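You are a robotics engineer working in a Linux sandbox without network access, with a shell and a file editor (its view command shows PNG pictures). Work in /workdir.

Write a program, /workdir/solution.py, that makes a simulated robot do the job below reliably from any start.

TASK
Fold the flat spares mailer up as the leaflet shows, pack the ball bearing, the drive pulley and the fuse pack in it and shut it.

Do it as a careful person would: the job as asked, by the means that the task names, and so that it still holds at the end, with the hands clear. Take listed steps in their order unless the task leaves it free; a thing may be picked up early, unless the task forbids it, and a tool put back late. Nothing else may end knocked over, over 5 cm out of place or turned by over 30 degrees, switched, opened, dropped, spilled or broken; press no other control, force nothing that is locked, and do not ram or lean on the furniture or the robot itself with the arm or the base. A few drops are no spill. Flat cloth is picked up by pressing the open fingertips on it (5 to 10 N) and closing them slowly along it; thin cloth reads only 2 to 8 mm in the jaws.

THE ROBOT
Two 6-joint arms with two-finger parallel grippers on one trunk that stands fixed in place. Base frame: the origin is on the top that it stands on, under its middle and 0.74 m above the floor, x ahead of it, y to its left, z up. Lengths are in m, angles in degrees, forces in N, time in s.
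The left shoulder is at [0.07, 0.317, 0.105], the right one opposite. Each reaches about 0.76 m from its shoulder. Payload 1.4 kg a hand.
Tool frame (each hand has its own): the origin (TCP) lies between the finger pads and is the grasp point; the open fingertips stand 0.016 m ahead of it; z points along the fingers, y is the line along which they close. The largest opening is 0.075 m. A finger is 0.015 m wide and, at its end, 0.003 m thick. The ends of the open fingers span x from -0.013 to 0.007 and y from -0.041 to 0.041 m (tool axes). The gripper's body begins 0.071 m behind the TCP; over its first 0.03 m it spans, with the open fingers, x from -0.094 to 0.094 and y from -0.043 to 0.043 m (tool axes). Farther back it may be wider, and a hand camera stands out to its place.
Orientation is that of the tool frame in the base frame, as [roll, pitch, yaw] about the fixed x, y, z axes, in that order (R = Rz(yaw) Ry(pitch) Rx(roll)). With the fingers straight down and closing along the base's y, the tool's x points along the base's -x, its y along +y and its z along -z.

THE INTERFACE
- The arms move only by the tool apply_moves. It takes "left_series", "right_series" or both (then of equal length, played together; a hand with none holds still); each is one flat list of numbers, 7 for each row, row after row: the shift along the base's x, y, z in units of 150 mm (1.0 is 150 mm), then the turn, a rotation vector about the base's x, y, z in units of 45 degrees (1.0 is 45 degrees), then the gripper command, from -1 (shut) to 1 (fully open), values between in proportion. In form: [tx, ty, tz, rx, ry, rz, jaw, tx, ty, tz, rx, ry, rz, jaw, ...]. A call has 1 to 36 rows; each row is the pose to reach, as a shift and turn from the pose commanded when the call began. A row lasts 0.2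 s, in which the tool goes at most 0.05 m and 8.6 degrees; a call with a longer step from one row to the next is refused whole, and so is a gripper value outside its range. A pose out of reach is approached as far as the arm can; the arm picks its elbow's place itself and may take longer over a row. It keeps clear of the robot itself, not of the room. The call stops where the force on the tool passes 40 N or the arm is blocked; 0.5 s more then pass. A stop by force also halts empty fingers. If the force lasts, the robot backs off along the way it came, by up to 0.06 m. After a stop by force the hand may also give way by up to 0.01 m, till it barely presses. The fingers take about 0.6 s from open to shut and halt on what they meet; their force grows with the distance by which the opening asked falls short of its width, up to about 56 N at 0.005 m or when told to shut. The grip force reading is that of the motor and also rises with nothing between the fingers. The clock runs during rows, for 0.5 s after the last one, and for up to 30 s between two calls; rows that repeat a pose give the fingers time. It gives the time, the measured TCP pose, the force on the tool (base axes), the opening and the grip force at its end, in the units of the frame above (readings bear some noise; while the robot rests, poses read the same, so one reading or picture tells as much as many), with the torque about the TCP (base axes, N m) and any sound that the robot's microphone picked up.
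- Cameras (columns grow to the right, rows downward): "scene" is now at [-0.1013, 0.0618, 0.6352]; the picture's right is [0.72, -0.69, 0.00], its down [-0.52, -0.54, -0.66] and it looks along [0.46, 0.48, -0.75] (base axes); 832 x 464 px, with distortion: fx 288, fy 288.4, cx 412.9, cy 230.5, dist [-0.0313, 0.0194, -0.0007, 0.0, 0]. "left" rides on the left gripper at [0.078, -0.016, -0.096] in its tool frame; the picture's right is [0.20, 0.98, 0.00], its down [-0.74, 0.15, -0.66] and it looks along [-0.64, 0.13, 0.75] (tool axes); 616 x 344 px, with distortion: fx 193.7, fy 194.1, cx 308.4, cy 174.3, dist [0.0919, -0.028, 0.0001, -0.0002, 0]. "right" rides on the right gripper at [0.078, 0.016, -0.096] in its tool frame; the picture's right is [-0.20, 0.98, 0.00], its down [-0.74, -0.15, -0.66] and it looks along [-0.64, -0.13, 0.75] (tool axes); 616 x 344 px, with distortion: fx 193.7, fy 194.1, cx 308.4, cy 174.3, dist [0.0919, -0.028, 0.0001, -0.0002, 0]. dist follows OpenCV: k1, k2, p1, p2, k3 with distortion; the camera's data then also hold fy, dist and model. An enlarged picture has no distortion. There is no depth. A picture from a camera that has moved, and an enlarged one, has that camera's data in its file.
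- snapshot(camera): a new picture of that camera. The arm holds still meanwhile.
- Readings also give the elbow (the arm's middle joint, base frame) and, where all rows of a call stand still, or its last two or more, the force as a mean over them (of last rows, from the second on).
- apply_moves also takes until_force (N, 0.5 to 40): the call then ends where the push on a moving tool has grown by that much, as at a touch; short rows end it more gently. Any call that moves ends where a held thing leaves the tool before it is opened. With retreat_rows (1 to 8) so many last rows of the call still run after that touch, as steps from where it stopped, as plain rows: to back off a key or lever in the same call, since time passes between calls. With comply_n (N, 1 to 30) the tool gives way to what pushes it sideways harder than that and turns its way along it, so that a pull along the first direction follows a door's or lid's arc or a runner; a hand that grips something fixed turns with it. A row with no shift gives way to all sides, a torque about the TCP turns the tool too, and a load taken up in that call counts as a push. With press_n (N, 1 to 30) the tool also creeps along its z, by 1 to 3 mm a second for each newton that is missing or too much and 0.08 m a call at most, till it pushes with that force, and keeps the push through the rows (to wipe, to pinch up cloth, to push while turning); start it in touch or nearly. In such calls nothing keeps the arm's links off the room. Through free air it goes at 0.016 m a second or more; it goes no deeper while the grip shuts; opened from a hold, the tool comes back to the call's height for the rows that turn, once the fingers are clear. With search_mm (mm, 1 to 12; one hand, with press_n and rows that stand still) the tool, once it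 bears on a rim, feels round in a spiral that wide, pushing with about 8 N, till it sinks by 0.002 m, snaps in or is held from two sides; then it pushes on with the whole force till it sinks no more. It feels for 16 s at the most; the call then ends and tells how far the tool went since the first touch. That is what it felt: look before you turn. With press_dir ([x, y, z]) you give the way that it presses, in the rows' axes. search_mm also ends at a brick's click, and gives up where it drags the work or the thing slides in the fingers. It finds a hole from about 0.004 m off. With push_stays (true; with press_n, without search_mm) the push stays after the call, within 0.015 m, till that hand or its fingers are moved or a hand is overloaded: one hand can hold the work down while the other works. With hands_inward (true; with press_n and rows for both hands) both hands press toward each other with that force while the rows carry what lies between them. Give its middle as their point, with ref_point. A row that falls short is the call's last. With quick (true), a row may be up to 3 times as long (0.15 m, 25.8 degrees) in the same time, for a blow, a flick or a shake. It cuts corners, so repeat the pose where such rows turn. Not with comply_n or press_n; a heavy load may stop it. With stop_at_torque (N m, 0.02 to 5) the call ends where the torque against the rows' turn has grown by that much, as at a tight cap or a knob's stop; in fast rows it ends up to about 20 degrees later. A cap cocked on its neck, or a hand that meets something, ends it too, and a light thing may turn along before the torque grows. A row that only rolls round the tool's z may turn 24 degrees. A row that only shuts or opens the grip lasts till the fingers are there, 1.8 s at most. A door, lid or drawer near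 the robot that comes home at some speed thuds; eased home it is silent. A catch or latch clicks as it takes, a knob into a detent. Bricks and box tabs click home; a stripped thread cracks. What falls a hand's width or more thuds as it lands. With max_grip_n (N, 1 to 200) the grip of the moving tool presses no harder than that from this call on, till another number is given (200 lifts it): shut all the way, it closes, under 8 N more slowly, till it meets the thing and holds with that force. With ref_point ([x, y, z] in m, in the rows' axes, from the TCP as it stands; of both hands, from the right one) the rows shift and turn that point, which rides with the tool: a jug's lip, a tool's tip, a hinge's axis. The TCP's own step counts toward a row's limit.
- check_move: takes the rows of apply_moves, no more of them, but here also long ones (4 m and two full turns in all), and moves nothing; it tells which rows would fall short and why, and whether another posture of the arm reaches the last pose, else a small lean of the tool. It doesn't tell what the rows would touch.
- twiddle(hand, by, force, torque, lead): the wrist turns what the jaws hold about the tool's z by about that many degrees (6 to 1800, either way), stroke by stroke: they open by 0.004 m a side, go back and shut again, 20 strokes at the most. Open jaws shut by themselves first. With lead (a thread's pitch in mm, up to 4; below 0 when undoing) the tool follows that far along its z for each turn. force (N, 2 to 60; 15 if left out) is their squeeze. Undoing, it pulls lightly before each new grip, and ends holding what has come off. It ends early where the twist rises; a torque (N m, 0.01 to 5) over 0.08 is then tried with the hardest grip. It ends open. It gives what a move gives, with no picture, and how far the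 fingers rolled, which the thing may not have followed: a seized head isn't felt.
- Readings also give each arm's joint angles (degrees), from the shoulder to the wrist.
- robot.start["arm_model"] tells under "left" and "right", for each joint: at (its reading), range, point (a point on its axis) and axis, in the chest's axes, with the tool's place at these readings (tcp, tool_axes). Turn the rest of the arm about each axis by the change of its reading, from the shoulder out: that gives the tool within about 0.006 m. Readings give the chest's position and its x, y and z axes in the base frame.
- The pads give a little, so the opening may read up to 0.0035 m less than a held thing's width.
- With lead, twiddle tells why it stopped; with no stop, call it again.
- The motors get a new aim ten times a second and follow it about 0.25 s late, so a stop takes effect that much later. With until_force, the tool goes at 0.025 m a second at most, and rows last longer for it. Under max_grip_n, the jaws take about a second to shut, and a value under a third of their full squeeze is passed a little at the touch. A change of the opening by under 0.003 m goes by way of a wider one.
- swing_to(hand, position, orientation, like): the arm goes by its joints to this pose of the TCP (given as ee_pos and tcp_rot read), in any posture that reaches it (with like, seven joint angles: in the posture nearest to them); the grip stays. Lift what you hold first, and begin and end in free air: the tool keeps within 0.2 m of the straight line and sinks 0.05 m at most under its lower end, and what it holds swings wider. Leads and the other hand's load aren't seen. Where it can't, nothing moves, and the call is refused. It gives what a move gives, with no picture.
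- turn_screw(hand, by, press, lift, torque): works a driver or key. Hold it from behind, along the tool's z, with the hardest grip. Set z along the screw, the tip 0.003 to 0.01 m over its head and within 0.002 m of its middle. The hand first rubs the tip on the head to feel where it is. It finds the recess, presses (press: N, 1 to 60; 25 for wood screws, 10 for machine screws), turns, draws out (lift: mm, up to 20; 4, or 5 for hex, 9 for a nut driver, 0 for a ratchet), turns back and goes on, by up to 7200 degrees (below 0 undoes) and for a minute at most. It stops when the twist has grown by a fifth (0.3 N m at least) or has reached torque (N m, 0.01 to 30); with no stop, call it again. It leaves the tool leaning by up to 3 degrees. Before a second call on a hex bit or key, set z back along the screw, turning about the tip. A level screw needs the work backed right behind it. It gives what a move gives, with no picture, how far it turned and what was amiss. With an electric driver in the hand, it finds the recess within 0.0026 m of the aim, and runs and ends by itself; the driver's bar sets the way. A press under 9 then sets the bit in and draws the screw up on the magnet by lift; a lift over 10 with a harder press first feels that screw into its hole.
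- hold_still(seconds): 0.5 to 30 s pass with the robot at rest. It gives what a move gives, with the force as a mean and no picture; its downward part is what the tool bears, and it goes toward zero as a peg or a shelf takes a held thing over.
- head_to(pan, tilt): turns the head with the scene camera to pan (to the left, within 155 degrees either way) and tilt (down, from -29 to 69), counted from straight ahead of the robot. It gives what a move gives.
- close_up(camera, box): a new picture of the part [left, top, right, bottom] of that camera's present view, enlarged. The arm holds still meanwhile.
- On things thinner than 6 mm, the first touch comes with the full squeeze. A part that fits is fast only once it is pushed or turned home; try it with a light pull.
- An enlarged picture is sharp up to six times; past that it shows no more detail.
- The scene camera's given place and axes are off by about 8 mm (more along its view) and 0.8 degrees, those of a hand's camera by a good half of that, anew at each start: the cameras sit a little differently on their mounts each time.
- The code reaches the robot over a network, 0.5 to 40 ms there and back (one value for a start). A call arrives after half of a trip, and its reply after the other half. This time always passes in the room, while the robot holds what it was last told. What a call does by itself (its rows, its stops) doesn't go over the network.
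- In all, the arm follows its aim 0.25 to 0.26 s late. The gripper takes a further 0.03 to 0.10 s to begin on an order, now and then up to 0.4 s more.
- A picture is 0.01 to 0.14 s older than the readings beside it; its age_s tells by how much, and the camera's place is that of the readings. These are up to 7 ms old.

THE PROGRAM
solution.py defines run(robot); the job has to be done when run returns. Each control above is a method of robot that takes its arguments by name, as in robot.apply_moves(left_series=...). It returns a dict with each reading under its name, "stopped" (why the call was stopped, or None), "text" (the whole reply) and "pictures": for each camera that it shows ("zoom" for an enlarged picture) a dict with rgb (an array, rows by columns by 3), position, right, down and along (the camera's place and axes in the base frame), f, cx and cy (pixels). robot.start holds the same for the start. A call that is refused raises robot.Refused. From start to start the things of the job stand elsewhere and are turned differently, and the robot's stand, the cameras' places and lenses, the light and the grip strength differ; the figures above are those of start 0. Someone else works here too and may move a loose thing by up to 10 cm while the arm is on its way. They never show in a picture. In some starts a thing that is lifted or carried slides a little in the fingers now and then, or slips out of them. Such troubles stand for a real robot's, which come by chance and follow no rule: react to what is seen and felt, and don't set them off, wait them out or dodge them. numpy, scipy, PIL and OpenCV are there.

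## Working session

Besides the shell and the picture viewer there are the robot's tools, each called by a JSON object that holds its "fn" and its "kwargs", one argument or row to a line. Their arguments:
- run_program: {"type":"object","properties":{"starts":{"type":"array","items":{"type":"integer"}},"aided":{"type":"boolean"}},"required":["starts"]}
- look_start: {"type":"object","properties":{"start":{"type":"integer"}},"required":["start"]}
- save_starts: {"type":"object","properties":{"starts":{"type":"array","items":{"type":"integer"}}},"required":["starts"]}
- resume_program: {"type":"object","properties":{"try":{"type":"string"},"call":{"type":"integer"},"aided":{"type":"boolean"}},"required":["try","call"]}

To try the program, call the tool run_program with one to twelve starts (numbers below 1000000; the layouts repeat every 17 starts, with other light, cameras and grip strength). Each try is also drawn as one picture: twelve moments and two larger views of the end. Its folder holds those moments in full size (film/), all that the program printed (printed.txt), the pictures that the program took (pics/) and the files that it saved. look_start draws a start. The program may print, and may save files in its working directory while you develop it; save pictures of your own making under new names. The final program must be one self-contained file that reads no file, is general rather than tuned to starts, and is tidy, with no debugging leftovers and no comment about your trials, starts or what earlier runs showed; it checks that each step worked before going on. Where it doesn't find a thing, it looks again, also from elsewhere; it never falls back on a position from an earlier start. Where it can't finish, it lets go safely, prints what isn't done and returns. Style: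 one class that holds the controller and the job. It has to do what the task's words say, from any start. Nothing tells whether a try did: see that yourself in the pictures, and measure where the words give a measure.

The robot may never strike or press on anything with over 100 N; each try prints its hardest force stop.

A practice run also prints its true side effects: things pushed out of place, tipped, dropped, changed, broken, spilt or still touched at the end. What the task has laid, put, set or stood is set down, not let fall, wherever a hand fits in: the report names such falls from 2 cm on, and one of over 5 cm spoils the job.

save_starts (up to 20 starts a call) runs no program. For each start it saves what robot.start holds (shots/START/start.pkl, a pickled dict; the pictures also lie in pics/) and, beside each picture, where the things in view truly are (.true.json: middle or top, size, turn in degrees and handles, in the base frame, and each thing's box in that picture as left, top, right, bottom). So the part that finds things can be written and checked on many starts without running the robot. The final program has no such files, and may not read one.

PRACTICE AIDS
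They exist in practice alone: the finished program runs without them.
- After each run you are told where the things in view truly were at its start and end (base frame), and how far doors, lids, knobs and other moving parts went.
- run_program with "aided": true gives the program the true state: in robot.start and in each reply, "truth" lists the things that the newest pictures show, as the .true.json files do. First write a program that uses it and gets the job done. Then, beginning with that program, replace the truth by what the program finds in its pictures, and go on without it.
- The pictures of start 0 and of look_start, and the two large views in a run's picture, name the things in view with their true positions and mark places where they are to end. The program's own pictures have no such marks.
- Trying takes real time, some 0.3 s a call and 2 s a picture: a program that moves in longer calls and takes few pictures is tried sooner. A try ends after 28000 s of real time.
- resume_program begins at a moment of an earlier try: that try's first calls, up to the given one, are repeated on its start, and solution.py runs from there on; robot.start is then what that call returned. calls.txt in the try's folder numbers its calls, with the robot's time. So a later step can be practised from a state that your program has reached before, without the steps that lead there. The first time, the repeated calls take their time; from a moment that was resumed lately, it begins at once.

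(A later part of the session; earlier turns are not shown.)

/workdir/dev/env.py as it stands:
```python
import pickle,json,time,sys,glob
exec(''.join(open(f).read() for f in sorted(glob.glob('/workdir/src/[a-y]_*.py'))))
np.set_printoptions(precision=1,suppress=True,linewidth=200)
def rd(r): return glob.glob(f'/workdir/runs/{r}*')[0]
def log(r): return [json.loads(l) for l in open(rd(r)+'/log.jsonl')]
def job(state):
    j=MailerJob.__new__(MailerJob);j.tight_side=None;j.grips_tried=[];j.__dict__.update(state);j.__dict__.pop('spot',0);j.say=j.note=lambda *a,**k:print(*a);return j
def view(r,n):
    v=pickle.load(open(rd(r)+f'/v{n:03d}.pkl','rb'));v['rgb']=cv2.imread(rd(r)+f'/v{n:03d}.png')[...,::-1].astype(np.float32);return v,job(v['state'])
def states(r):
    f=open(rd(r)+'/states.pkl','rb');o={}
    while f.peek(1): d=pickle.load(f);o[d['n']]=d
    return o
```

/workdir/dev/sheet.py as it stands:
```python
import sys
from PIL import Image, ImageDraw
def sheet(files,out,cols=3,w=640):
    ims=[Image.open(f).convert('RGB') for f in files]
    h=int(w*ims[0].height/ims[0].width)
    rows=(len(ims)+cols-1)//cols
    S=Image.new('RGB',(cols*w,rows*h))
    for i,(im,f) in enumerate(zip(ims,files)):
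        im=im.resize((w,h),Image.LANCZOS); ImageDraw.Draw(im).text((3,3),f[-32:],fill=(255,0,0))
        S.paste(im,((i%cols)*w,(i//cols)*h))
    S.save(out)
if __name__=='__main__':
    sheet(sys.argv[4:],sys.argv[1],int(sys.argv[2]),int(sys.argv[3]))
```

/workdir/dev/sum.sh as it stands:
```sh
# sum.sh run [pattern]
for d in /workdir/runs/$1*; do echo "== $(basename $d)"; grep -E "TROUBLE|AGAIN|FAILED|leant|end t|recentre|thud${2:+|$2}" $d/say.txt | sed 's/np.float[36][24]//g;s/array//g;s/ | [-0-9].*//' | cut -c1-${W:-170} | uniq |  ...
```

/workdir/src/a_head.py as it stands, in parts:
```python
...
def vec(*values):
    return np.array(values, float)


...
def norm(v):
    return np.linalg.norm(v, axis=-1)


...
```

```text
truly, at the end (base frame, m): flat spares mailer middle [0.248, 0.111, 0.002], turned -92.0 degrees; flat spares mailer inside top [0.25, 0.111, 0.003], turned -92.0 degrees; drive pulley middle [0.002, 0.481, 0.009], turned -38.0 degrees; fuse pack middle [0.145, -0.188, 0.009], turned -38.0 degrees; flat spares mailer left side middle [0.252, 0.227, 0.002], turned to 0.0 degrees (shut 90.0, open 0.0); flat spares mailer left back ear middle [0.344, 0.223, 0.002], turned to 0.1 degrees (shut 90.0, open 0.0); flat spares mailer left front ear middle [0.157, 0.23, 0.002], turned to 0.0 degrees (shut 90.0, open 0.0); leaflet middle [0.458, -0.28, 0.133], turned -89.0 degrees; flat spares mailer left lid wing middle [0.436, 0.21, 0.002], turned to 0.2 degrees (shut 90.0, open 0.0); flat spares mailer back wall middle [0.341, 0.108, 0.002], turned to 0.0 degrees (shut 90.0, open 0.0); flat spares mailer front wall middle [0.155, 0.114, 0.002], turned to 0.2 degrees (shut 90.0, open 0.0); flat spares mailer wall top middle [0.127, 0.115, 0.002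], turned to -0.0 degrees (shut 90.0, open 0.0); flat spares mailer inner wall middle [0.1, 0.116, 0.002], turned to -0.0 degrees (shut 90.0, open 0.0); flat spares mailer lid middle [0.429, 0.105, 0.002], turned to -0.0 degrees (shut 90.0, open 0.0); flat spares mailer right side middle [0.244, -0.004, 0.002], turned to 0.0 degrees (shut 90.0, open 0.0); flat spares mailer right back ear middle [0.337, -0.007, 0.002], turned to 0.1 degrees (shut 90.0, open 0.0)
truly, parts that move: flat spares mailer lid flap turns from 90 (shut) to 0 (open) degrees: 0 at the start, 0 to 0.1 on the way, 0.1 at the end; flat spares mailer left lid wing turns from 90 (shut) to 0 (open) degrees: 0 at the start, 0 to 0.2 on the way, 0.2 at the end; flat spares mailer lid turns from 90 (shut) to 0 (open) degrees: -0 at the start, -0.1 to -0 on the way, -0 at the end; flat spares mailer left back ear turns from 90 (shut) to 0 (open) degrees: 0 at the start, 0 to 0.1 on the way, 0.1 at the end; flat spares mailer right lid wing turns from 90 (shut) to 0 (open) degrees: 0 at the start, 0 to 0.2 on the way, 0.2 at the end; flat spares mailer back wall turns from 90 (shut) to 0 (open) degrees: -0 at the start, -0 to 0.1 on the way, 0 at the end; flat spares mailer right side turns from 90 (shut) to 0 (open) degrees: 0 at the start, 0 to 0.1 on the way, 0 at the end; flat spares mailer right back ear turns from 90 (shut) to 0 (open) degrees: 0 at the start, 0 to 0.1 on the way, 0.1 at the end
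Stopped: the hand cameras do not make out the blank. Not done: laying out the blank, the sides, the ears, the front wall, the back wall and the flap, the wings, packing the parts, shutting the lid.

start 63: the program ran to its end; ended at 707 s after 321 calls; force stops 4, the hardest at 46 N; side effects: none; picture: runs/086_start63/film.png
truly, at the start (base frame, m): flat spares mailer middle [0.16, 0.082, 0.002], turned -65.0 degrees; ball bearing middle [0.043, -0.106, 0.009], turned -71.0 degrees; flat spares mailer inside top [0.162, 0.083, 0.003], turned -65.0 degrees; drive pulley middle [0.002, 0.481, 0.009], turned -38.0 degrees; fuse pack middle [0.145, -0.188, 0.009], turned -38.0 degrees; flat spares mailer lid flap middle [0.399, 0.196, 0.002], turned to 0.0 degrees (shut 90.0, open 0.0); leaflet middle [0.454, -0.246, 0.133], turned -88.0 degrees; flat spares mailer left lid wing middle [0.281, 0.256, 0.002], turned to 0.0 degrees (shut 90.0, open 0.0); flat spares mailer lid middle [0.324, 0.16, 0.002], turned to -0.0 degrees (shut 90.0, open 0.0); flat spares mailer left back ear middle [0.194, 0.226, 0.002], turned to 0.0 degrees (shut 90.0, open 0.0); flat spares mailer right lid wing middle [0.371, 0.066, 0.002], turned to 0.0 degrees (shut 90.0, open 0.0); flat spares mailer back wall middle [0.244, 0.122, 0.002], turned to -0.0 degrees (shut 90.0, open 0.0); parts carton middle [0.487, 0.53, 0.032], turned -90.0 degrees; parts bin middle [0.475, 0.53, 0.038], turned -92.0 degrees; flat spares mailer right side middle [0.21, -0.022, 0.002], turned to 0.0 degrees (shut 90.0, open 0.0); flat spares mailer right back ear middle [0.293, 0.018, 0.002], turned to 0.0 degrees (shut 90.0, open 0.0)
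truly, at the end (base frame, m): flat spares mailer middle [0.279, 0.037, 0.002], turned -91.0 degrees; ball bearing middle [0.232, -0.407, 0.009], turned 166.0 degrees; flat spares mailer inside top [0.281, 0.037, 0.003], turned -91.0 degrees; drive pulley middle [0.002, 0.481, 0.009], turned -38.0 degrees; fuse pack middle [0.145, -0.188, 0.009], turned -38.0 degrees; flat spares mailer left side middle [0.28, 0.128, 0.026], turned to 90.5 degrees (shut 90.0, open 0.0); flat spares mailer left front ear middle [0.214, 0.1, 0.025], turned to 89.6 degrees (shut 90.0, open 0.0); flat spares mailer left back ear middle [0.344, 0.1, 0.025], turned to 92.6 degrees (shut 90.0, open 0.0); leaflet middle [0.504, -0.267, 0.134], turned -90.0 degrees; flat spares mailer right side middle [0.278, -0.055, 0.026], turned to 89.0 degrees (shut 90.0, open 0.0); flat spares mailer wall top middle [0.213, 0.038, 0.05], turned to 82.7 degrees (shut 90.0, open 0.0); flat spares mailer inner wall middle [0.217, 0.038, 0.027], turned to 96.4 degrees (shut 90.0, open 0.0); flat spares mailer front wall middle [0.21, 0.038, 0.026], turned to 89.4 degrees (shut 90.0, open 0.0); flat spares mailer left lid wing middle [0.465, 0.139, 0.002], turned to 0.1 degrees (shut 90.0, open 0.0); flat spares mailer right front ear middle [0.212, -0.025, 0.026], turned to 89.6 degrees (shut 90.0, open 0.0); flat spares mailer right back ear middle [0.342, -0.029, 0.026], turned to 93.1 degrees (shut 90.0, open 0.0)
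truly, parts that move: flat spares mailer lid flap turns from 90 (shut) to 0 (open) degrees: 0 at the start, 0 to 0.2 on the way, 0.2 at the end; flat spares mailer left lid wing turns from 90 (shut) to 0 (open) degrees: 0 at the start, 0 to 0.1 on the way, 0.1 at the end; flat spares mailer lid turns from 90 (shut) to 0 (open) degrees: -0 at the start, -0.1 to 0.2 on the way, -0.1 at the end; flat spares mailer left back ear turns from 90 (shut) to 0 (open) degrees: 0 at the start, -48.3 to 156 on the way, 92.6 at the end; flat spares mailer right lid wing turns from 90 (shut) to 0 (open) degrees: 0 at the start, -0.2 to 0.4 on the way, -0 at the end; flat spares mailer back wall turns from 90 (shut) to 0 (open) degrees: -0 at the start, -0.7 to 1.7 on the way, -0 at the end; flat spares mailer right side turns from 90 (shut) to 0 (open) degrees: 0 at the start, -0.4 to 157.4 on the way, 89 at the end; flat spares mailer right back ear turns from 90 (shut) to 0 (open) degrees: 0 at the start, -67.1 to 157.1 on the way, 93.1 at the end
A step was cut short: stopped in row 12 (right hand): the force on the tool passed its limit at 46 N (the readings are from after the stop); the commanded pose is now the measured one
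again 289 ['back', 'flap']
A step was cut short: stopped in row 12 (right hand): the force on the tool passed its limit at 44 N (the readings are from after the stop); the commanded pose is now the measured one
again 299 ['back', 'flap']
A step was cut short: stopped in row 11 (right hand): the force on the tool passed its limit at 42 N (the readings are from after the stop); the commanded pose is now the measured one
again 309 ['back', 'flap']
A step was cut short: stopped in row 12 (right hand): the force on the tool passed its limit at 46 N (the readings are from after the stop); the commanded pose is now the measured one
Stopped: the back or the flap does not stay folded. Not done: the back wall and the flap, the wings, packing the parts, shutting the lid.

start 20: the program ran to its end; ended at 1122 s after 529 calls; force stops 0; side effects: none; picture: runs/086_start20/film.png
truly, at the start (base frame, m): flat spares mailer middle [0.251, -0.016, 0.002], turned 106.0 degrees; ball bearing middle [0.285, 0.24, 0.009], turned 78.0 degrees; flat spares mailer inside top [0.25, -0.017, 0.003], turned 106.0 degrees; drive pulley middle [0.282, -0.204, 0.009], turned -61.0 degrees; fuse pack middle [0.197, 0.356, 0.009], turned -122.0 degrees; flat spares mailer right front ear middle [0.31, 0.121, 0.002], turned to -0.0 degrees (shut 90.0, open 0.0); flat spares mailer left front ear middle [0.375, -0.101, 0.002], turned to -0.0 degrees (shut 90.0, open 0.0); flat spares mailer left side middle [0.283, -0.127, 0.002], turned to 0.0 degrees (shut 90.0, open 0.0); flat spares mailer left back ear middle [0.194, -0.153, 0.002], turned to 0.0 degrees (shut 90.0, open 0.0); flat spares mailer right side middle [0.219, 0.095, 0.002], turned to 0.0 degrees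 (shut 90.0, open 0.0); flat spares mailer inner wall middle [0.393, 0.025, 0.002], turned to -0.0 degrees (shut 90.0, open 0.0); flat spares mailer wall top middle [0.367, 0.017, 0.002], turned to -0.0 degrees (shut 90.0, open 0.0); flat spares mailer front wall middle [0.341, 0.01, 0.002], turned to -0.0 degrees (shut 90.0, open 0.0); flat spares mailer left lid wing middle [0.104, -0.168, 0.002], turned to 0.0 degrees (shut 90.0, open 0.0); flat spares mailer back wall middle [0.162, -0.042, 0.002], turned to -0.0 degrees (shut 90.0, open 0.0); flat spares mailer right back ear middle [0.13, 0.069, 0.002], turned to 0.0 degrees (shut 90.0, open 0.0)
truly, at the end (base frame, m): flat spares mailer middle [0.277, 0.014, 0.002], turned -89.0 degrees; ball bearing middle [0.262, 0.054, 0.012], turned 99.0 degrees; flat spares mailer inside top [0.279, 0.014, 0.003], turned -89.0 degrees; drive pulley middle [0.269, -0.026, 0.012], turned -2.0 degrees; fuse pack middle [0.312, 0.016, 0.012], turned 91.0 degrees; flat spares mailer left side middle [0.276, 0.106, 0.026], turned to 89.7 degrees (shut 90.0, open 0.0); flat spares mailer left lid wing middle [0.281, 0.101, 0.029], turned to 89.6 degrees (shut 90.0, open 0.0); flat spares mailer right side middle [0.279, -0.077, 0.026], turned to 89.8 degrees (shut 90.0, open 0.0); flat spares mailer right lid wing middle [0.283, -0.073, 0.029], turned to 89.9 degrees (shut 90.0, open 0.0); flat spares mailer left back ear middle [0.342, 0.08, 0.026], turned to 89.4 degrees (shut 90.0, open 0.0); flat spares mailer right front ear middle [0.212, -0.049, 0.026], turned to 89.6 degrees (shut 90.0, open 0.0); flat spares mailer right back ear middle [0.344, -0.049, 0.026], turned to 89.4 degrees (shut 90.0, open 0.0); flat spares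 mailer lid middle [0.284, 0.014, 0.047], turned to 95.0 degrees (shut 90.0, open 0.0); flat spares mailer wall top middle [0.211, 0.013, 0.05], turned to 84.8 degrees (shut 90.0, open 0.0); flat spares mailer inner wall middle [0.215, 0.013, 0.027], turned to 94.3 degrees (shut 90.0, open 0.0); flat spares mailer lid flap middle [0.22, 0.013, 0.024], turned to 84.7 degrees (shut 90.0, open 0.0)
truly, parts that move: flat spares mailer right front ear turns from 90 (shut) to 0 (open) degrees: -0 at the start, -60.6 to 158.6 on the way, 89.6 at the end; flat spares mailer left front ear turns from 90 (shut) to 0 (open) degrees: -0 at the start, -30.6 to 159.2 on the way, 89.6 at the end; flat spares mailer left side turns from 90 (shut) to 0 (open) degrees: 0 at the start, -0.1 to 147.3 on the way, 89.7 at the end; flat spares mailer left back ear turns from 90 (shut) to 0 (open) degrees: 0 at the start, -30.6 to 155.1 on the way, 89.4 at the end; flat spares mailer right side turns from 90 (shut) to 0 (open) degrees: 0 at the start, 0 to 155.4 on the way, 89.8 at the end; flat spares mailer inner wall turns from 90 (shut) to 0 (open) degrees: -0 at the start, -0 to 133.3 on the way, 94.3 at the end; flat spares mailer wall top turns from 90 (shut) to 0 (open) degrees: -0 at the start, -0.1 to 85.7 on the way, 84.8 at the end; flat spares mailer front wall turns from 90 (shut) to 0 (open) degrees: -0 at the start, -0.2 to 90.7 on the way, 89.4 at the end
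The mailer is folded, packed and shut.

start 34: the program ran to its end; ended at 1110 s after 488 calls; force stops 0; side effects: none; picture: runs/086_start34/film.png
truly, at the start (base frame, m): flat spares mailer middle [0.2, 0.208, 0.002], turned 95.0 degrees; ball bearing middle [0.303, 0.433, 0.009], turned 164.0 degrees; flat spares mailer inside top [0.198, 0.208, 0.003], turned 95.0 degrees; drive pulley middle [0.269, 0.004, 0.009], turned 158.0 degrees; fuse pack middle [0.357, 0.532, 0.009], turned -174.0 degrees; leaflet middle [-0.041, 0.591, 0.133], turned 78.0 degrees; flat spares mailer right side middle [0.19, 0.323, 0.002], turned to 0.0 degrees (shut 90.0, open 0.0); flat spares mailer right back ear middle [0.098, 0.315, 0.002], turned to 0.0 degrees (shut 90.0, open 0.0); flat spares mailer right front ear middle [0.284, 0.331, 0.002], turned to -0.0 degrees (shut 90.0, open 0.0); flat spares mailer right lid wing middle [0.007, 0.297, 0.002], turned to 0.0 degrees (shut 90.0, open 0.0); flat spares mailer back wall middle [0.107, 0.2, 0.002], turned to -0.0 degrees (shut 90.0, open 0.0); flat spares mailer front wall middle [0.293, 0.216, 0.002], turned to -0.0 degrees (shut 90.0, open 0.0); flat spares mailer wall top middle [0.32, 0.218, 0.002], turned to -0.0 degrees (shut 90.0, open 0.0); flat spares mailer inner wall middle [0.347, 0.221, 0.002], turned to -0.0 degrees (shut 90.0, open 0.0); flat spares mailer lid middle [0.019, 0.192, 0.002], turned to -0.0 degrees (shut 90.0, open 0.0); flat spares mailer left front ear middle [0.304, 0.101, 0.002], turned to -0.0 degrees (shut 90.0, open 0.0)
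truly, at the end (base frame, m): flat spares mailer middle [0.282, 0.019, 0.002], turned -99.0 degrees; ball bearing middle [0.273, 0.062, 0.012], turned 167.0 degrees; flat spares mailer inside top [0.283, 0.019, 0.003], turned -99.0 degrees; drive pulley middle [0.261, -0.019, 0.012], turned -149.0 degrees; fuse pack middle [0.313, 0.013, 0.012], turned 83.0 degrees; flat spares mailer left side middle [0.296, 0.11, 0.026], turned to 89.8 degrees (shut 90.0, open 0.0); flat spares mailer left lid wing middle [0.3, 0.105, 0.028], turned to 89.4 degrees (shut 90.0, open 0.0); flat spares mailer left front ear middle [0.226, 0.091, 0.026], turned to 89.6 degrees (shut 90.0, open 0.0); flat spares mailer right side middle [0.268, -0.071, 0.026], turned to 89.8 degrees (shut 90.0, open 0.0); flat spares mailer left back ear middle [0.357, 0.073, 0.026], turned to 89.4 degrees (shut 90.0, open 0.0); flat spares mailer right lid wing middle [0.274, -0.068, 0.028], turned to 90.0 degrees (shut 90.0, open 0.0); flat spares mailer wall top middle [0.216, 0.029, 0.05], turned to 83.0 degrees (shut 90.0, open 0.0); flat spares mailer inner wall middle [0.22, 0.029, 0.027], turned to 96.1 degrees (shut 90.0, open 0.0); flat spares mailer right back ear middle [0.337, -0.055, 0.026], turned to 89.4 degrees (shut 90.0, open 0.0); flat spares mailer front wall middle [0.213, 0.03, 0.026], turned to 89.4 degrees (shut 90.0, open 0.0); flat spares mailer lid flap middle [0.225, 0.028, 0.023], turned to 84.3 degrees (shut 90.0, open 0.0)
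truly, parts that move: flat spares mailer right side turns from 90 (shut) to 0 (open) degrees: 0 at the start, 0 to 158 on the way, 89.8 at the end; flat spares mailer right back ear turns from 90 (shut) to 0 (open) degrees: 0 at the start, -69.4 to 156.1 on the way, 89.4 at the end; flat spares mailer right front ear turns from 90 (shut) to 0 (open) degrees: -0 at the start, -69.4 to 157.9 on the way, 89.6 at the end; flat spares mailer right lid wing turns from 90 (shut) to 0 (open) degrees: 0 at the start, 0 to 152.2 on the way, 90 at the end; flat spares mailer back wall turns from 90 (shut) to 0 (open) degrees: -0 at the start, -0.9 to 87.5 on the way, 87.5 at the end; flat spares mailer front wall turns from 90 (shut) to 0 (open) degrees: -0 at the start, -0.1 to 90.7 on the way, 89.4 at the end; flat spares mailer wall top turns from 90 (shut) to 0 (open) degrees: -0 at the start, -0 to 84.9 on the way, 83 at the end; flat spares mailer inner wall turns from 90 (shut) to 0 (open) degrees: -0 at the start, -0 to 137.1 on the way, 96.1 at the end
A step was cut short: the ball bearing has moved
The mailer is folded, packed and shut.

start 36: the program ran to its end; ended at 1101 s after 483 calls; force stops 0; side effects: none; picture: runs/086_start36/film.png
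truly, at the start (base frame, m): flat spares mailer middle [0.254, 0.2, 0.002], turned 94.0 degrees; ball bearing middle [0.405, 0.453, 0.009], turned 162.0 degrees; flat spares mailer inside top [0.252, 0.199, 0.003], turned 94.0 degrees; drive pulley middle [0.432, -0.058, 0.009], turned 132.0 degrees; fuse pack middle [0.292, 0.459, 0.009], turned -107.0 degrees; leaflet middle [0.094, 0.65, 0.133], turned 77.0 degrees; flat spares mailer right side middle [0.245, 0.315, 0.002], turned to 0.0 degrees (shut 90.0, open 0.0); flat spares mailer right back ear middle [0.153, 0.308, 0.002], turned to 0.0 degrees (shut 90.0, open 0.0); flat spares mailer right front ear middle [0.34, 0.322, 0.002], turned to -0.0 degrees (shut 90.0, open 0.0); flat spares mailer right lid wing middle [0.062, 0.291, 0.002], turned to 0.0 degrees (shut 90.0, open 0.0); flat spares mailer left front ear middle [0.357, 0.091, 0.002], turned to -0.0 degrees (shut 90.0, open 0.0); flat spares mailer left side middle [0.262, 0.084, 0.002], turned to 0.0 degrees (shut 90.0, open 0.0); flat spares mailer back wall middle [0.161, 0.193, 0.002], turned to -0.0 degrees (shut 90.0, open 0.0)
truly, at the end (base frame, m): flat spares mailer middle [0.288, 0.005, 0.002], turned -90.0 degrees; ball bearing middle [0.27, 0.047, 0.012], turned 43.0 degrees; flat spares mailer inside top [0.289, 0.005, 0.003], turned -90.0 degrees; drive pulley middle [0.27, -0.034, 0.012], turned -148.0 degrees; fuse pack middle [0.321, 0.005, 0.012], turned 90.0 degrees; flat spares mailer left side middle [0.288, 0.097, 0.026], turned to 90.0 degrees (shut 90.0, open 0.0); flat spares mailer left lid wing middle [0.293, 0.093, 0.028], turned to 87.9 degrees (shut 90.0, open 0.0); flat spares mailer right side middle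 [0.287, -0.086, 0.026], turned to 89.7 degrees (shut 90.0, open 0.0); flat spares mailer right lid wing middle [0.292, -0.082, 0.028], turned to 89.7 degrees (shut 90.0, open 0.0); flat spares mailer right front ear middle [0.221, -0.057, 0.026], turned to 89.6 degrees (shut 90.0, open 0.0); flat spares mailer left back ear middle [0.354, 0.069, 0.025], turned to 89.5 degrees (shut 90.0, open 0.0); flat spares mailer right back ear middle [0.353, -0.06, 0.026], turned to 89.4 degrees (shut 90.0, open 0.0); flat spares mailer wall top middle [0.222, 0.006, 0.05], turned to 85.3 degrees (shut 90.0, open 0.0); flat spares mailer lid middle [0.295, 0.005, 0.046], turned to 95.2 degrees (shut 90.0, open 0.0); flat spares mailer inner wall middle [0.225, 0.006, 0.026], turned to 93.8 degrees (shut 90.0, open 0.0); flat spares mailer lid flap middle [0.23, 0.006, 0.024], turned to 84.4 degrees (shut 90.0, open 0.0)
truly, parts that move: flat spares mailer right side turns from 90 (shut) to 0 (open) degrees: 0 at the start, 0 to 151 on the way, 89.7 at the end; flat spares mailer right back ear turns from 90 (shut) to 0 (open) degrees: 0 at the start, -45.7 to 156.8 on the way, 89.4 at the end; flat spares mailer right front ear turns from 90 (shut) to 0 (open) degrees: -0 at the start, -45.7 to 157.3 on the way, 89.6 at the end; flat spares mailer right lid wing turns from 90 (shut) to 0 (open) degrees: 0 at the start, 0 to 152 on the way, 89.7 at the end; flat spares mailer left front ear turns from 90 (shut) to 0 (open) degrees: -0 at the start, -30.3 to 157.3 on the way, 89.6 at the end; flat spares mailer left side turns from 90 (shut) to 0 (open) degrees: 0 at the start, 0 to 147.3 on the way, 90 at the end; flat spares mailer back wall turns from 90 (shut) to 0 (open)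 degrees: -0 at the start, -0.9 to 87.6 on the way, 87.6 at the end; flat spares mailer left back ear turns from 90 (shut) to 0 (open) degrees: 0 at the start, -30.3 to 156.4 on the way, 89.5 at the end
The mailer is folded, packed and shut.

start 37: the program ran to its end; ended at 1132 s after 545 calls; force stops 0; side effects: none; picture: runs/086_start37/film.png
truly, at the start (base frame, m): flat spares mailer middle [0.251, -0.016, 0.002], turned 106.0 degrees; ball bearing middle [0.285, 0.24, 0.009], turned 78.0 degrees; flat spares mailer inside top [0.25, -0.017, 0.003], turned 106.0 degrees; drive pulley middle [0.282, -0.204, 0.009], turned -61.0 degrees; fuse pack middle [0.197, 0.356, 0.009], turned -122.0 degrees; flat spares mailer right front ear middle [0.31, 0.121, 0.002], turned to -0.0 degrees (shut 90.0, open 0.0); flat spares mailer left front ear middle [0.375, -0.101, 0.002], turned to -0.0 degrees (shut 90.0, open 0.0); flat spares mailer left side middle [0.283, -0.127, 0.002], turned to 0.0 degrees (shut 90.0, open 0.0); flat spares mailer left back ear middle [0.194, -0.153, 0.002], turned to 0.0 degrees (shut 90.0, open 0.0); flat spares mailer right side middle [0.219, 0.095, 0.002], turned to 0.0 degrees (shut 90.0, open 0.0); flat spares mailer inner wall middle [0.393, 0.025, 0.002], turned to -0.0 degrees (shut 90.0, open 0.0); flat spares mailer wall top middle [0.367, 0.017, 0.002], turned to -0.0 degrees (shut 90.0, open 0.0); flat spares mailer front wall middle [0.341, 0.01, 0.002], turned to -0.0 degrees (shut 90.0, open 0.0); flat spares mailer left lid wing middle [0.104, -0.168, 0.002], turned to 0.0 degrees (shut 90.0, open 0.0); flat spares mailer back wall middle [0.162, -0.042, 0.002], turned to -0.0 degrees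 (shut 90.0, open 0.0); flat spares mailer right back ear middle [0.13, 0.069, 0.002], turned to 0.0 degrees (shut 90.0, open 0.0)
truly, at the end (base frame, m): flat spares mailer middle [0.284, 0.004, 0.002], turned -94.0 degrees; ball bearing middle [0.272, 0.045, 0.012], turned 74.0 degrees; flat spares mailer inside top [0.286, 0.004, 0.003], turned -94.0 degrees; drive pulley middle [0.274, -0.038, 0.012], turned -139.0 degrees; fuse pack middle [0.318, -0.002, 0.012], turned 90.0 degrees; flat spares mailer left side middle [0.29, 0.095, 0.026], turned to 91.5 degrees (shut 90.0, open 0.0); flat spares mailer left lid wing middle [0.295, 0.091, 0.028], turned to 89.5 degrees (shut 90.0, open 0.0); flat spares mailer right side middle [0.278, -0.087, 0.026], turned to 89.8 degrees (shut 90.0, open 0.0); flat spares mailer right lid wing middle [0.283, -0.083, 0.028], turned to 89.7 degrees (shut 90.0, open 0.0); flat spares mailer left back ear middle [0.354, 0.063, 0.025], turned to 89.5 degrees (shut 90.0, open 0.0); flat spares mailer right front ear middle [0.214, -0.054, 0.026], turned to 89.6 degrees (shut 90.0, open 0.0); flat spares mailer right back ear middle [0.346, -0.065, 0.026], turned to 89.4 degrees (shut 90.0, open 0.0); flat spares mailer wall top middle [0.218, 0.009, 0.05], turned to 84.4 degrees (shut 90.0, open 0.0); flat spares mailer lid middle [0.291, 0.004, 0.046], turned to 95.3 degrees (shut 90.0, open 0.0); flat spares mailer inner wall middle [0.222, 0.008, 0.027], turned to 94.7 degrees (shut 90.0, open 0.0); flat spares mailer lid flap middle [0.227, 0.008, 0.024], turned to 84.4 degrees (shut 90.0, open 0.0)
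truly, parts that move: flat spares mailer right front ear turns from 90 (shut) to 0 (open) degrees: -0 at the start, -35.4 to 158 on the way, 89.6 at the end; flat spares mailer left front ear turns from 90 (shut) to 0 (open) degrees: -0 at the start, -51.2 to 158.3 on the way, 89.6 at the end; flat spares mailer left side turns from 90 (shut) to 0 (open) degrees: 0 at the start, 0 to 152.5 on the way, 91.5 at the end; flat spares mailer left back ear turns from 90 (shut) to 0 (open) degrees: 0 at the start, -51.2 to 155.7 on the way, 89.5 at the end; flat spares mailer right side turns from 90 (shut) to 0 (open) degrees: 0 at the start, 0 to 148.4 on the way, 89.8 at the end; flat spares mailer inner wall turns from 90 (shut) to 0 (open) degrees: -0 at the start, -0 to 134 on the way, 94.7 at the end; flat spares mailer wall top turns from 90 (shut) to 0 (open) degrees: -0 at the start, -0.2 to 86.1 on the way, 84.4 at the end; flat spares mailer front wall turns from 90 (shut) to 0 (open) degrees: -0 at the start, -0.5 to 90.7 on the way, 89.4 at the end
A step was cut short: the ball bearing has moved
The mailer is folded, packed and shut.

start 40: the program ran to its end; ended at 1187 s after 581 calls; force stops 0; side effects: none; picture: runs/086_start40/film.png
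truly, at the start (base frame, m): flat spares mailer middle [0.229, -0.296, 0.002], turned 169.0 degrees; ball bearing middle [0.02, -0.149, 0.009], turned 140.0 degrees; flat spares mailer inside top [0.228, -0.298, 0.003], turned 169.0 degrees; drive pulley middle [0.343, -0.527, 0.009], turned 26.0 degrees; fuse pack middle [0.253, -0.021, 0.009], turned -166.0 degrees; flat spares mailer left side middle [0.342, -0.318, 0.002], turned to 0.0 degrees (shut 90.0, open 0.0); flat spares mailer left front ear middle [0.36, -0.225, 0.002], turned to -0.0 degrees (shut 90.0, open 0.0); flat spares mailer left back ear middle [0.324, -0.409, 0.002], turned to 0.0 degrees (shut 90.0, open 0.0); flat spares mailer front wall middle [0.247, -0.204, 0.002], turned to -0.0 degrees (shut 90.0, open 0.0); flat spares mailer wall top middle [0.252, -0.178, 0.002], turned to -0.0 degrees (shut 90.0, open 0.0); flat spares mailer inner wall middle [0.257, -0.151, 0.002], turned to 0.0 degrees (shut 90.0, open 0.0); flat spares mailer back wall middle [0.211, -0.388, 0.002], turned to -0.0 degrees (shut 90.0, open 0.0); flat spares mailer left lid wing middle [0.297, -0.497, 0.002], turned to 0.0 degrees (shut 90.0, open 0.0); flat spares mailer lid middle [0.194, -0.474, 0.002], turned to -0.0 degrees (shut 90.0, open 0.0); flat spares mailer right side middle [0.115, -0.274, 0.002], turned to 0.0 degrees (shut 90.0, open 0.0); flat spares mailer right front ear middle [0.134, -0.181, 0.002], turned to -0.0 degrees (shut 90.0, open 0.0)
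truly, at the end (base frame, m): flat spares mailer middle [0.288, 0.004, 0.002], turned -94.0 degrees; flat spares mailer inside top [0.289, 0.004, 0.003], turned -94.0 degrees; flat spares mailer left side middle [0.295, 0.096, 0.026], turned to 89.7 degrees (shut 90.0, open 0.0); flat spares mailer left lid wing middle [0.299, 0.091, 0.029], turned to 90.7 degrees (shut 90.0, open 0.0); flat spares mailer right side middle [0.281, -0.087, 0.026], turned to 89.7 degrees (shut 90.0, open 0.0); flat spares mailer right lid wing middle [0.286, -0.082, 0.029], turned to 90.8 degrees (shut 90.0, open 0.0); flat spares mailer left front ear middle [0.227, 0.072, 0.026], turned to 89.6 degrees (shut 90.0, open 0.0); flat spares mailer left back ear middle [0.358, 0.064, 0.026], turned to 89.4 degrees (shut 90.0, open 0.0); flat spares mailer right front ear middle [0.217, -0.053, 0.026], turned to 89.6 degrees (shut 90.0, open 0.0); flat spares mailer right back ear middle [0.348, -0.065, 0.026], turned to 89.4 degrees (shut 90.0, open 0.0); flat spares mailer wall top middle [0.222, 0.01, 0.05], turned to 86.2 degrees (shut 90.0, open 0.0); flat spares mailer lid middle [0.295, 0.004, 0.047], turned to 94.8 degrees (shut 90.0, open 0.0); flat spares mailer inner wall middle [0.226, 0.009, 0.026], turned to 92.9 degrees (shut 90.0, open 0.0); flat spares mailer lid flap middle [0.23, 0.009, 0.025], turned to 84.9 degrees (shut 90.0, open 0.0); flat spares mailer front wall middle [0.219, 0.01, 0.026], turned to 89.4 degrees (shut 90.0, open 0.0); flat spares mailer back wall middle [0.358, -0.001, 0.026], turned to 87.5 degrees (shut 90.0, open 0.0)
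truly, parts that move: flat spares mailer left side turns from 90 (shut) to 0 (open) degrees: 0 at the start, 0 to 148.3 on the way, 89.7 at the end; flat spares mailer left front ear turns from 90 (shut) to 0 (open) degrees: -0 at the start, -34.8 to 158.8 on the way, 89.6 at the end; flat spares mailer left back ear turns from 90 (shut) to 0 (open) degrees: 0 at the start, -34.7 to 155.4 on the way, 89.4 at the end; flat spares mailer front wall turns from 90 (shut) to 0 (open) degrees: -0 at the start, -0 to 90.7 on the way, 89.4 at the end; flat spares mailer wall top turns from 90 (shut) to 0 (open) degrees: -0 at the start, -0.2 to 88 on the way, 86.2 at the end; flat spares mailer inner wall turns from 90 (shut) to 0 (open) degrees: 0 at the start, 0 to 134.2 on the way, 92.9 at the end; flat spares mailer back wall turns from 90 (shut) to 0 (open) degrees: -0 at the start, -0.9 to 87.5 on the way, 87.5 at the end; flat spares mailer left lid wing turns from 90 (shut) to 0 (open) degrees: 0 at the start, -0.1 to 152.9 on the way, 90.7 at the end
A step was cut short: stopped in row 1 (right hand): the held thing left the tool; the commanded pose is now the measured one
A step was cut short: a hand fell short of its path
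The mailer is folded, packed and shut.

start 44: the program ran to its end; ended at 1069 s after 507 calls; force stops 1, the hardest at 40 N; side effects: none; picture: runs/086_start44/film.png
truly, at the start (base frame, m): flat spares mailer middle [0.318, 0.157, 0.002], turned 172.0 degrees; ball bearing middle [0.511, 0.312, 0.009], turned -86.0 degrees; flat spares mailer inside top [0.317, 0.155, 0.003], turned 172.0 degrees; drive pulley middle [0.076, -0.081, 0.009], turned -47.0 degrees; fuse pack middle [0.422, 0.434, 0.009], turned -170.0 degrees; flat spares mailer inner wall middle [0.339, 0.303, 0.002], turned to 0.0 degrees (shut 90.0, open 0.0); flat spares mailer wall top middle [0.335, 0.277, 0.002], turned to -0.0 degrees (shut 90.0, open 0.0); flat spares mailer left front ear middle [0.446, 0.234, 0.002], turned to -0.0 degrees (shut 90.0, open 0.0); flat spares mailer front wall middle [0.331, 0.249, 0.002], turned to -0.0 degrees (shut 90.0, open 0.0); flat spares mailer left side middle [0.432, 0.14, 0.002], turned to 0.0 degrees (shut 90.0, open 0.0); flat spares mailer right front ear middle [0.217, 0.268, 0.002], turned to -0.0 degrees (shut 90.0, open 0.0); flat spares mailer lid flap middle [0.279, -0.105, 0.002], turned to 0.0 degrees (shut 90.0, open 0.0); flat spares mailer right side middle [0.203, 0.174, 0.002], turned to 0.0 degrees (shut 90.0, open 0.0); flat spares mailer left back ear middle [0.418, 0.049, 0.002], turned to 0.0 degrees (shut 90.0, open 0.0); flat spares mailer back wall middle [0.304, 0.065, 0.002], turned to -0.0 degrees (shut 90.0, open 0.0); flat spares mailer left lid wing middle [0.395, -0.04, 0.002], turned to 0.0 degrees (shut 90.0, open 0.0)
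truly, at the end (base frame, m): flat spares mailer middle [0.286, 0.011, 0.002], turned -90.0 degrees; ball bearing middle [0.268, 0.049, 0.012], turned 171.0 degrees; flat spares mailer inside top [0.288, 0.011, 0.003], turned -90.0 degrees; drive pulley middle [0.272, -0.028, 0.012], turned -70.0 degrees; fuse pack middle [0.318, 0.011, 0.012], turned 89.0 degrees; flat spares mailer right side middle [0.285, -0.081, 0.026], turned to 89.8 degrees (shut 90.0, open 0.0); flat spares mailer right lid wing middle [0.29, -0.076, 0.028], turned to 90.2 degrees (shut 90.0, open 0.0); flat spares mailer left side middle [0.287, 0.102, 0.026], turned to 90.5 degrees (shut 90.0, open 0.0); flat spares mailer left lid wing middle [0.292, 0.098, 0.028], turned to 88.7 degrees (shut 90.0, open 0.0); flat spares mailer right front ear middle [0.22, -0.051, 0.026], turned to 89.6 degrees (shut 90.0, open 0.0); flat spares mailer left front ear middle [0.221, 0.074, 0.025], turned to 89.6 degrees (shut 90.0, open 0.0); flat spares mailer right back ear middle [0.351, -0.054, 0.026], turned to 89.4 degrees (shut 90.0, open 0.0); flat spares mailer left back ear middle [0.352, 0.075, 0.025], turned to 89.5 degrees (shut 90.0, open 0.0); leaflet middle [0.312, 0.608, 0.133], turned 51.0 degrees; flat spares mailer wall top middle [0.22, 0.011, 0.05], turned to 80.4 degrees (shut 90.0, open 0.0); flat spares mailer lid middle [0.293, 0.011, 0.046], turned to 95.3 degrees (shut 90.0, open 0.0)
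truly, parts that move: flat spares mailer inner wall turns from 90 (shut) to 0 (open) degrees: 0 at the start, 0 to 136.3 on the way, 98.6 at the end; flat spares mailer wall top turns from 90 (shut) to 0 (open) degrees: -0 at the start, -0 to 81 on the way, 80.4 at the end; flat spares mailer left front ear turns from 90 (shut) to 0 (open) degrees: -0 at the start, -46 to 157.9 on the way, 89.6 at the end; flat spares mailer front wall turns from 90 (shut) to 0 (open) degrees: -0 at the start, -0.1 to 90.7 on the way, 89.5 at the end; flat spares mailer left side turns from 90 (shut) to 0 (open) degrees: 0 at the start, 0 to 151.1 on the way, 90.5 at the end; flat spares mailer right front ear turns from 90 (shut) to 0 (open) degrees: -0 at the start, -33.8 to 157.3 on the way, 89.6 at the end; flat spares mailer lid flap turns from 90 (shut) to 0 (open) degrees: 0 at the start, -4.2 to 124.4 on the way, 84.3 at the end; flat spares mailer right side turns from 90 (shut) to 0 (open) degrees: 0 at the start, 0 to 148 on the way, 89.8 at the end
A step was cut short: stopped in row 5 (left hand): the force on the tool passed its limit at 40 N (the readings are from after the stop); the commanded pose is now the measured one
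A step was cut short: the ball bearing has moved
The mailer is folded, packed and shut.
```

```bash
cd /workdir; for s in 12 29 46 63; do N=30 W=130 sh dev/sum.sh 086_start$s "spot|pick|park|drag "; done; cat > dev/leaf.py <<'E'
exec(open('/workdir/dev/env.py').read())
for r in sys.argv[1:]:
    last=None;o=r
    for l in log(r):
        t=l['T'].get('leaflet')
        if t:
            p=np.append(1e3*vec(*t['centre'][:2]),t['yaw'])
            if last is None or norm(p-last)>2: o+=f" {l['n']}:{p.round().astype(int)}";last=p
    print(' '.join(o.split()))
E
python3 dev/leaf.py 086_start{12,29,46,63,44}; python3 dev/sheet.py /tmp/m.png 2 700 runs/086_start{12,29,46,63}/map.png
```

```text
== 086_start12
[25] spot [245.8 113.9 -91.] 579
[27] pick ball bearing [39.7 -114. 122.3] 34.1504 right 200 0
[62] park ((36.372697121603004), (232.0), (-240.0), 120)
[71] drag [88.7 16.8 0.] -25.2
[89] drag [3.8 7.2 0.] -25.2
[100] drag [-3.3 -2.7 0.] -5.0
[110] drag [-2.6 -1.4 0.] 0.5
[138] drag [-6.5 -6.4 0.] 0.5
[147] drag [-1. -1.2 0.] 0.5
[209] recentre [-26.4 -20.6 11.3]
[213] recentre [-8.6 -4.7 4.2]
[227] recentre [34.3 -7.5 4.9]
[241] recentre [-18.1 -1.3 1.5]
[265] recentre [12.4 2. 5.]
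[304] recentre [-33.1 -2.7 -2.4]
[336] recentre [-50.2 -57.4 -12.3]
[347] recentre [-6.7 0. -2.2]
[358] recentre [8.8 44.7 8.2]
[380] recentre [29.7 -33.6 0.4]
[386] pick ball bearing [232. -240. -60.] 40.1 right 120 0
[411] pick drive pulley [12.3 475. 66.3] 51.0 left 140 0
[435] pick fuse pack [140.9 -198.4 141.] 18.2 right 321.0 0
[444] TROUBLE put_in a hand fell short of its path
[467] pick fuse pack [135.4 -190.9 140.9] -inf right 320.9 36
[467] TROUBLE put_in the fuse pack is out of reach
[485] pick fuse pack [135.4 -190.9 140.9] -inf right 320.9 36
[485] TROUBLE put_in the fuse pack is out of reach
[503] pick fuse pack [135.4 -190.9 140.9] -inf right 320.9 36
[503] TROUBLE put_in the fuse pack is out of reach
[521] pick fuse pack [135.4 -190.9 140.9] -inf right 320.9 36
== 086_start29
[25] spot [245.8 113.9 -91.] 756
[32] pick ball bearing [31.6 -107.7 110.9] 22.3 left 340 0
[66] park ((30.59785375187503), (160.0), (444.0), 20)
[76] drag [96.8 8.7 0.] -26.3
[94] drag [-5.9 4.3 0.] -26.9
[104] drag [-3.8 -4.6 0.] -5.9
[114] drag [-3.7 -0.3 0.] -0.2
[142] drag [-14.5 6.3 0.] -0.2
[154] drag [2.1 -1.4 0.] -0.8
[215] recentre [-22.8 -19.5 10.1]
[219] recentre [-7.4 -2.8 3.7]
[233] recentre [36.2 -3.3 1.4]
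[247] recentre [-15.6 -2.8 1.8]
[271] recentre [16.5 8.4 4.8]
[302] TROUBLE roll_front stopped in row 4 (left hand): the force on the tool passed its limit at 44 N (the readings are from after
[312] FAILED the mailer is not to be made out
[314] end t= 729.0
== 086_start46
[25] spot [245.8 113.9 -91.] 669
[29] pick ball bearing [41.1 -111.1 97.5] 32.5 left 20 0
[62] park ((30.55200891772467), (160.0), (444.0), 20)
[72] drag [88.4 12.4 0.] -27.5
[90] drag [3.5 -1.1 0.] -4.1
[101] drag [-1.5 -0.7 0.] 0.8
[125] FAILED the hand cameras do not make out the blank
[131] end t= 159.2
== 086_start63
[25] spot [278.8 14.9 -90.] 122
[27] pick ball bearing [36.7 -108.9 -112.5] 31.1 right 200 0
[61] park ((30.019162532255184), (232.0), (-400.0), 80)
[71] drag [130.6 -90.1 0.] -25.7
[89] drag [2.3 -0. 0.] -24.3
[101] drag [0.6 -7.5 0.] -6.1
[111] drag [0.6 -4.7 0.] -1.6
[139] drag [-14.3 -0.9 0.] -1.6
[148] drag [-1.2 -0.2 0.] -0.3
[280] TROUBLE step stopped in row 12 (right hand): the force on the tool passed its limit at 46 N (the readings are from after the
[289] AGAIN ['back', 'flap']
[290] TROUBLE step stopped in row 12 (right hand): the force on the tool passed its limit at 44 N (the readings are from after the
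[299] AGAIN ['back', 'flap']
[300] TROUBLE step stopped in row 11 (right hand): the force on the tool passed its limit at 42 N (the readings are from after the
[309] AGAIN ['back', 'flap']
[310] TROUBLE step stopped in row 12 (right hand): the force on the tool passed its limit at 46 N (the readings are from after the
[319] FAILED the back or the flap does not stay folded
[321] end t= 707.0
086_start12 1:[ 454 -246 -88] 86:[ 449 -382 -89] 357:[ 459 -376 -92]
086_start29 1:[ 454 -246 -88] 92:[ 383 -531 -80] 102:[ 379 -542 -79] 112:[ 377 -544 -79] 140:[ 375 -548 -79] 182:[ 368 -571 -77]
086_start46 1:[ 454 -246 -88] 88:[ 458 -280 -89]
086_start63 1:[ 454 -246 -88] 87:[ 499 -315 -91] 99:[ 499 -318 -91] 109:[ 500 -322 -91] 217:[ 499 -324 -91] 227:[ 500 -327 -91] 237:[ 500 -330 -91] 280:[ 515 -312 -90] 282:[ 512 -313 -90] 284:[ 504 -314 -90] 290:[ 515 -298 -90] 294:[ 504 -300 -90] 300:[ 515 -287 -90] 304:[ 504 -289 -90] 310:[ 515 -264 -90] 314:[ 504 -267 -90]
086_start44 19:[312 608 51]
```

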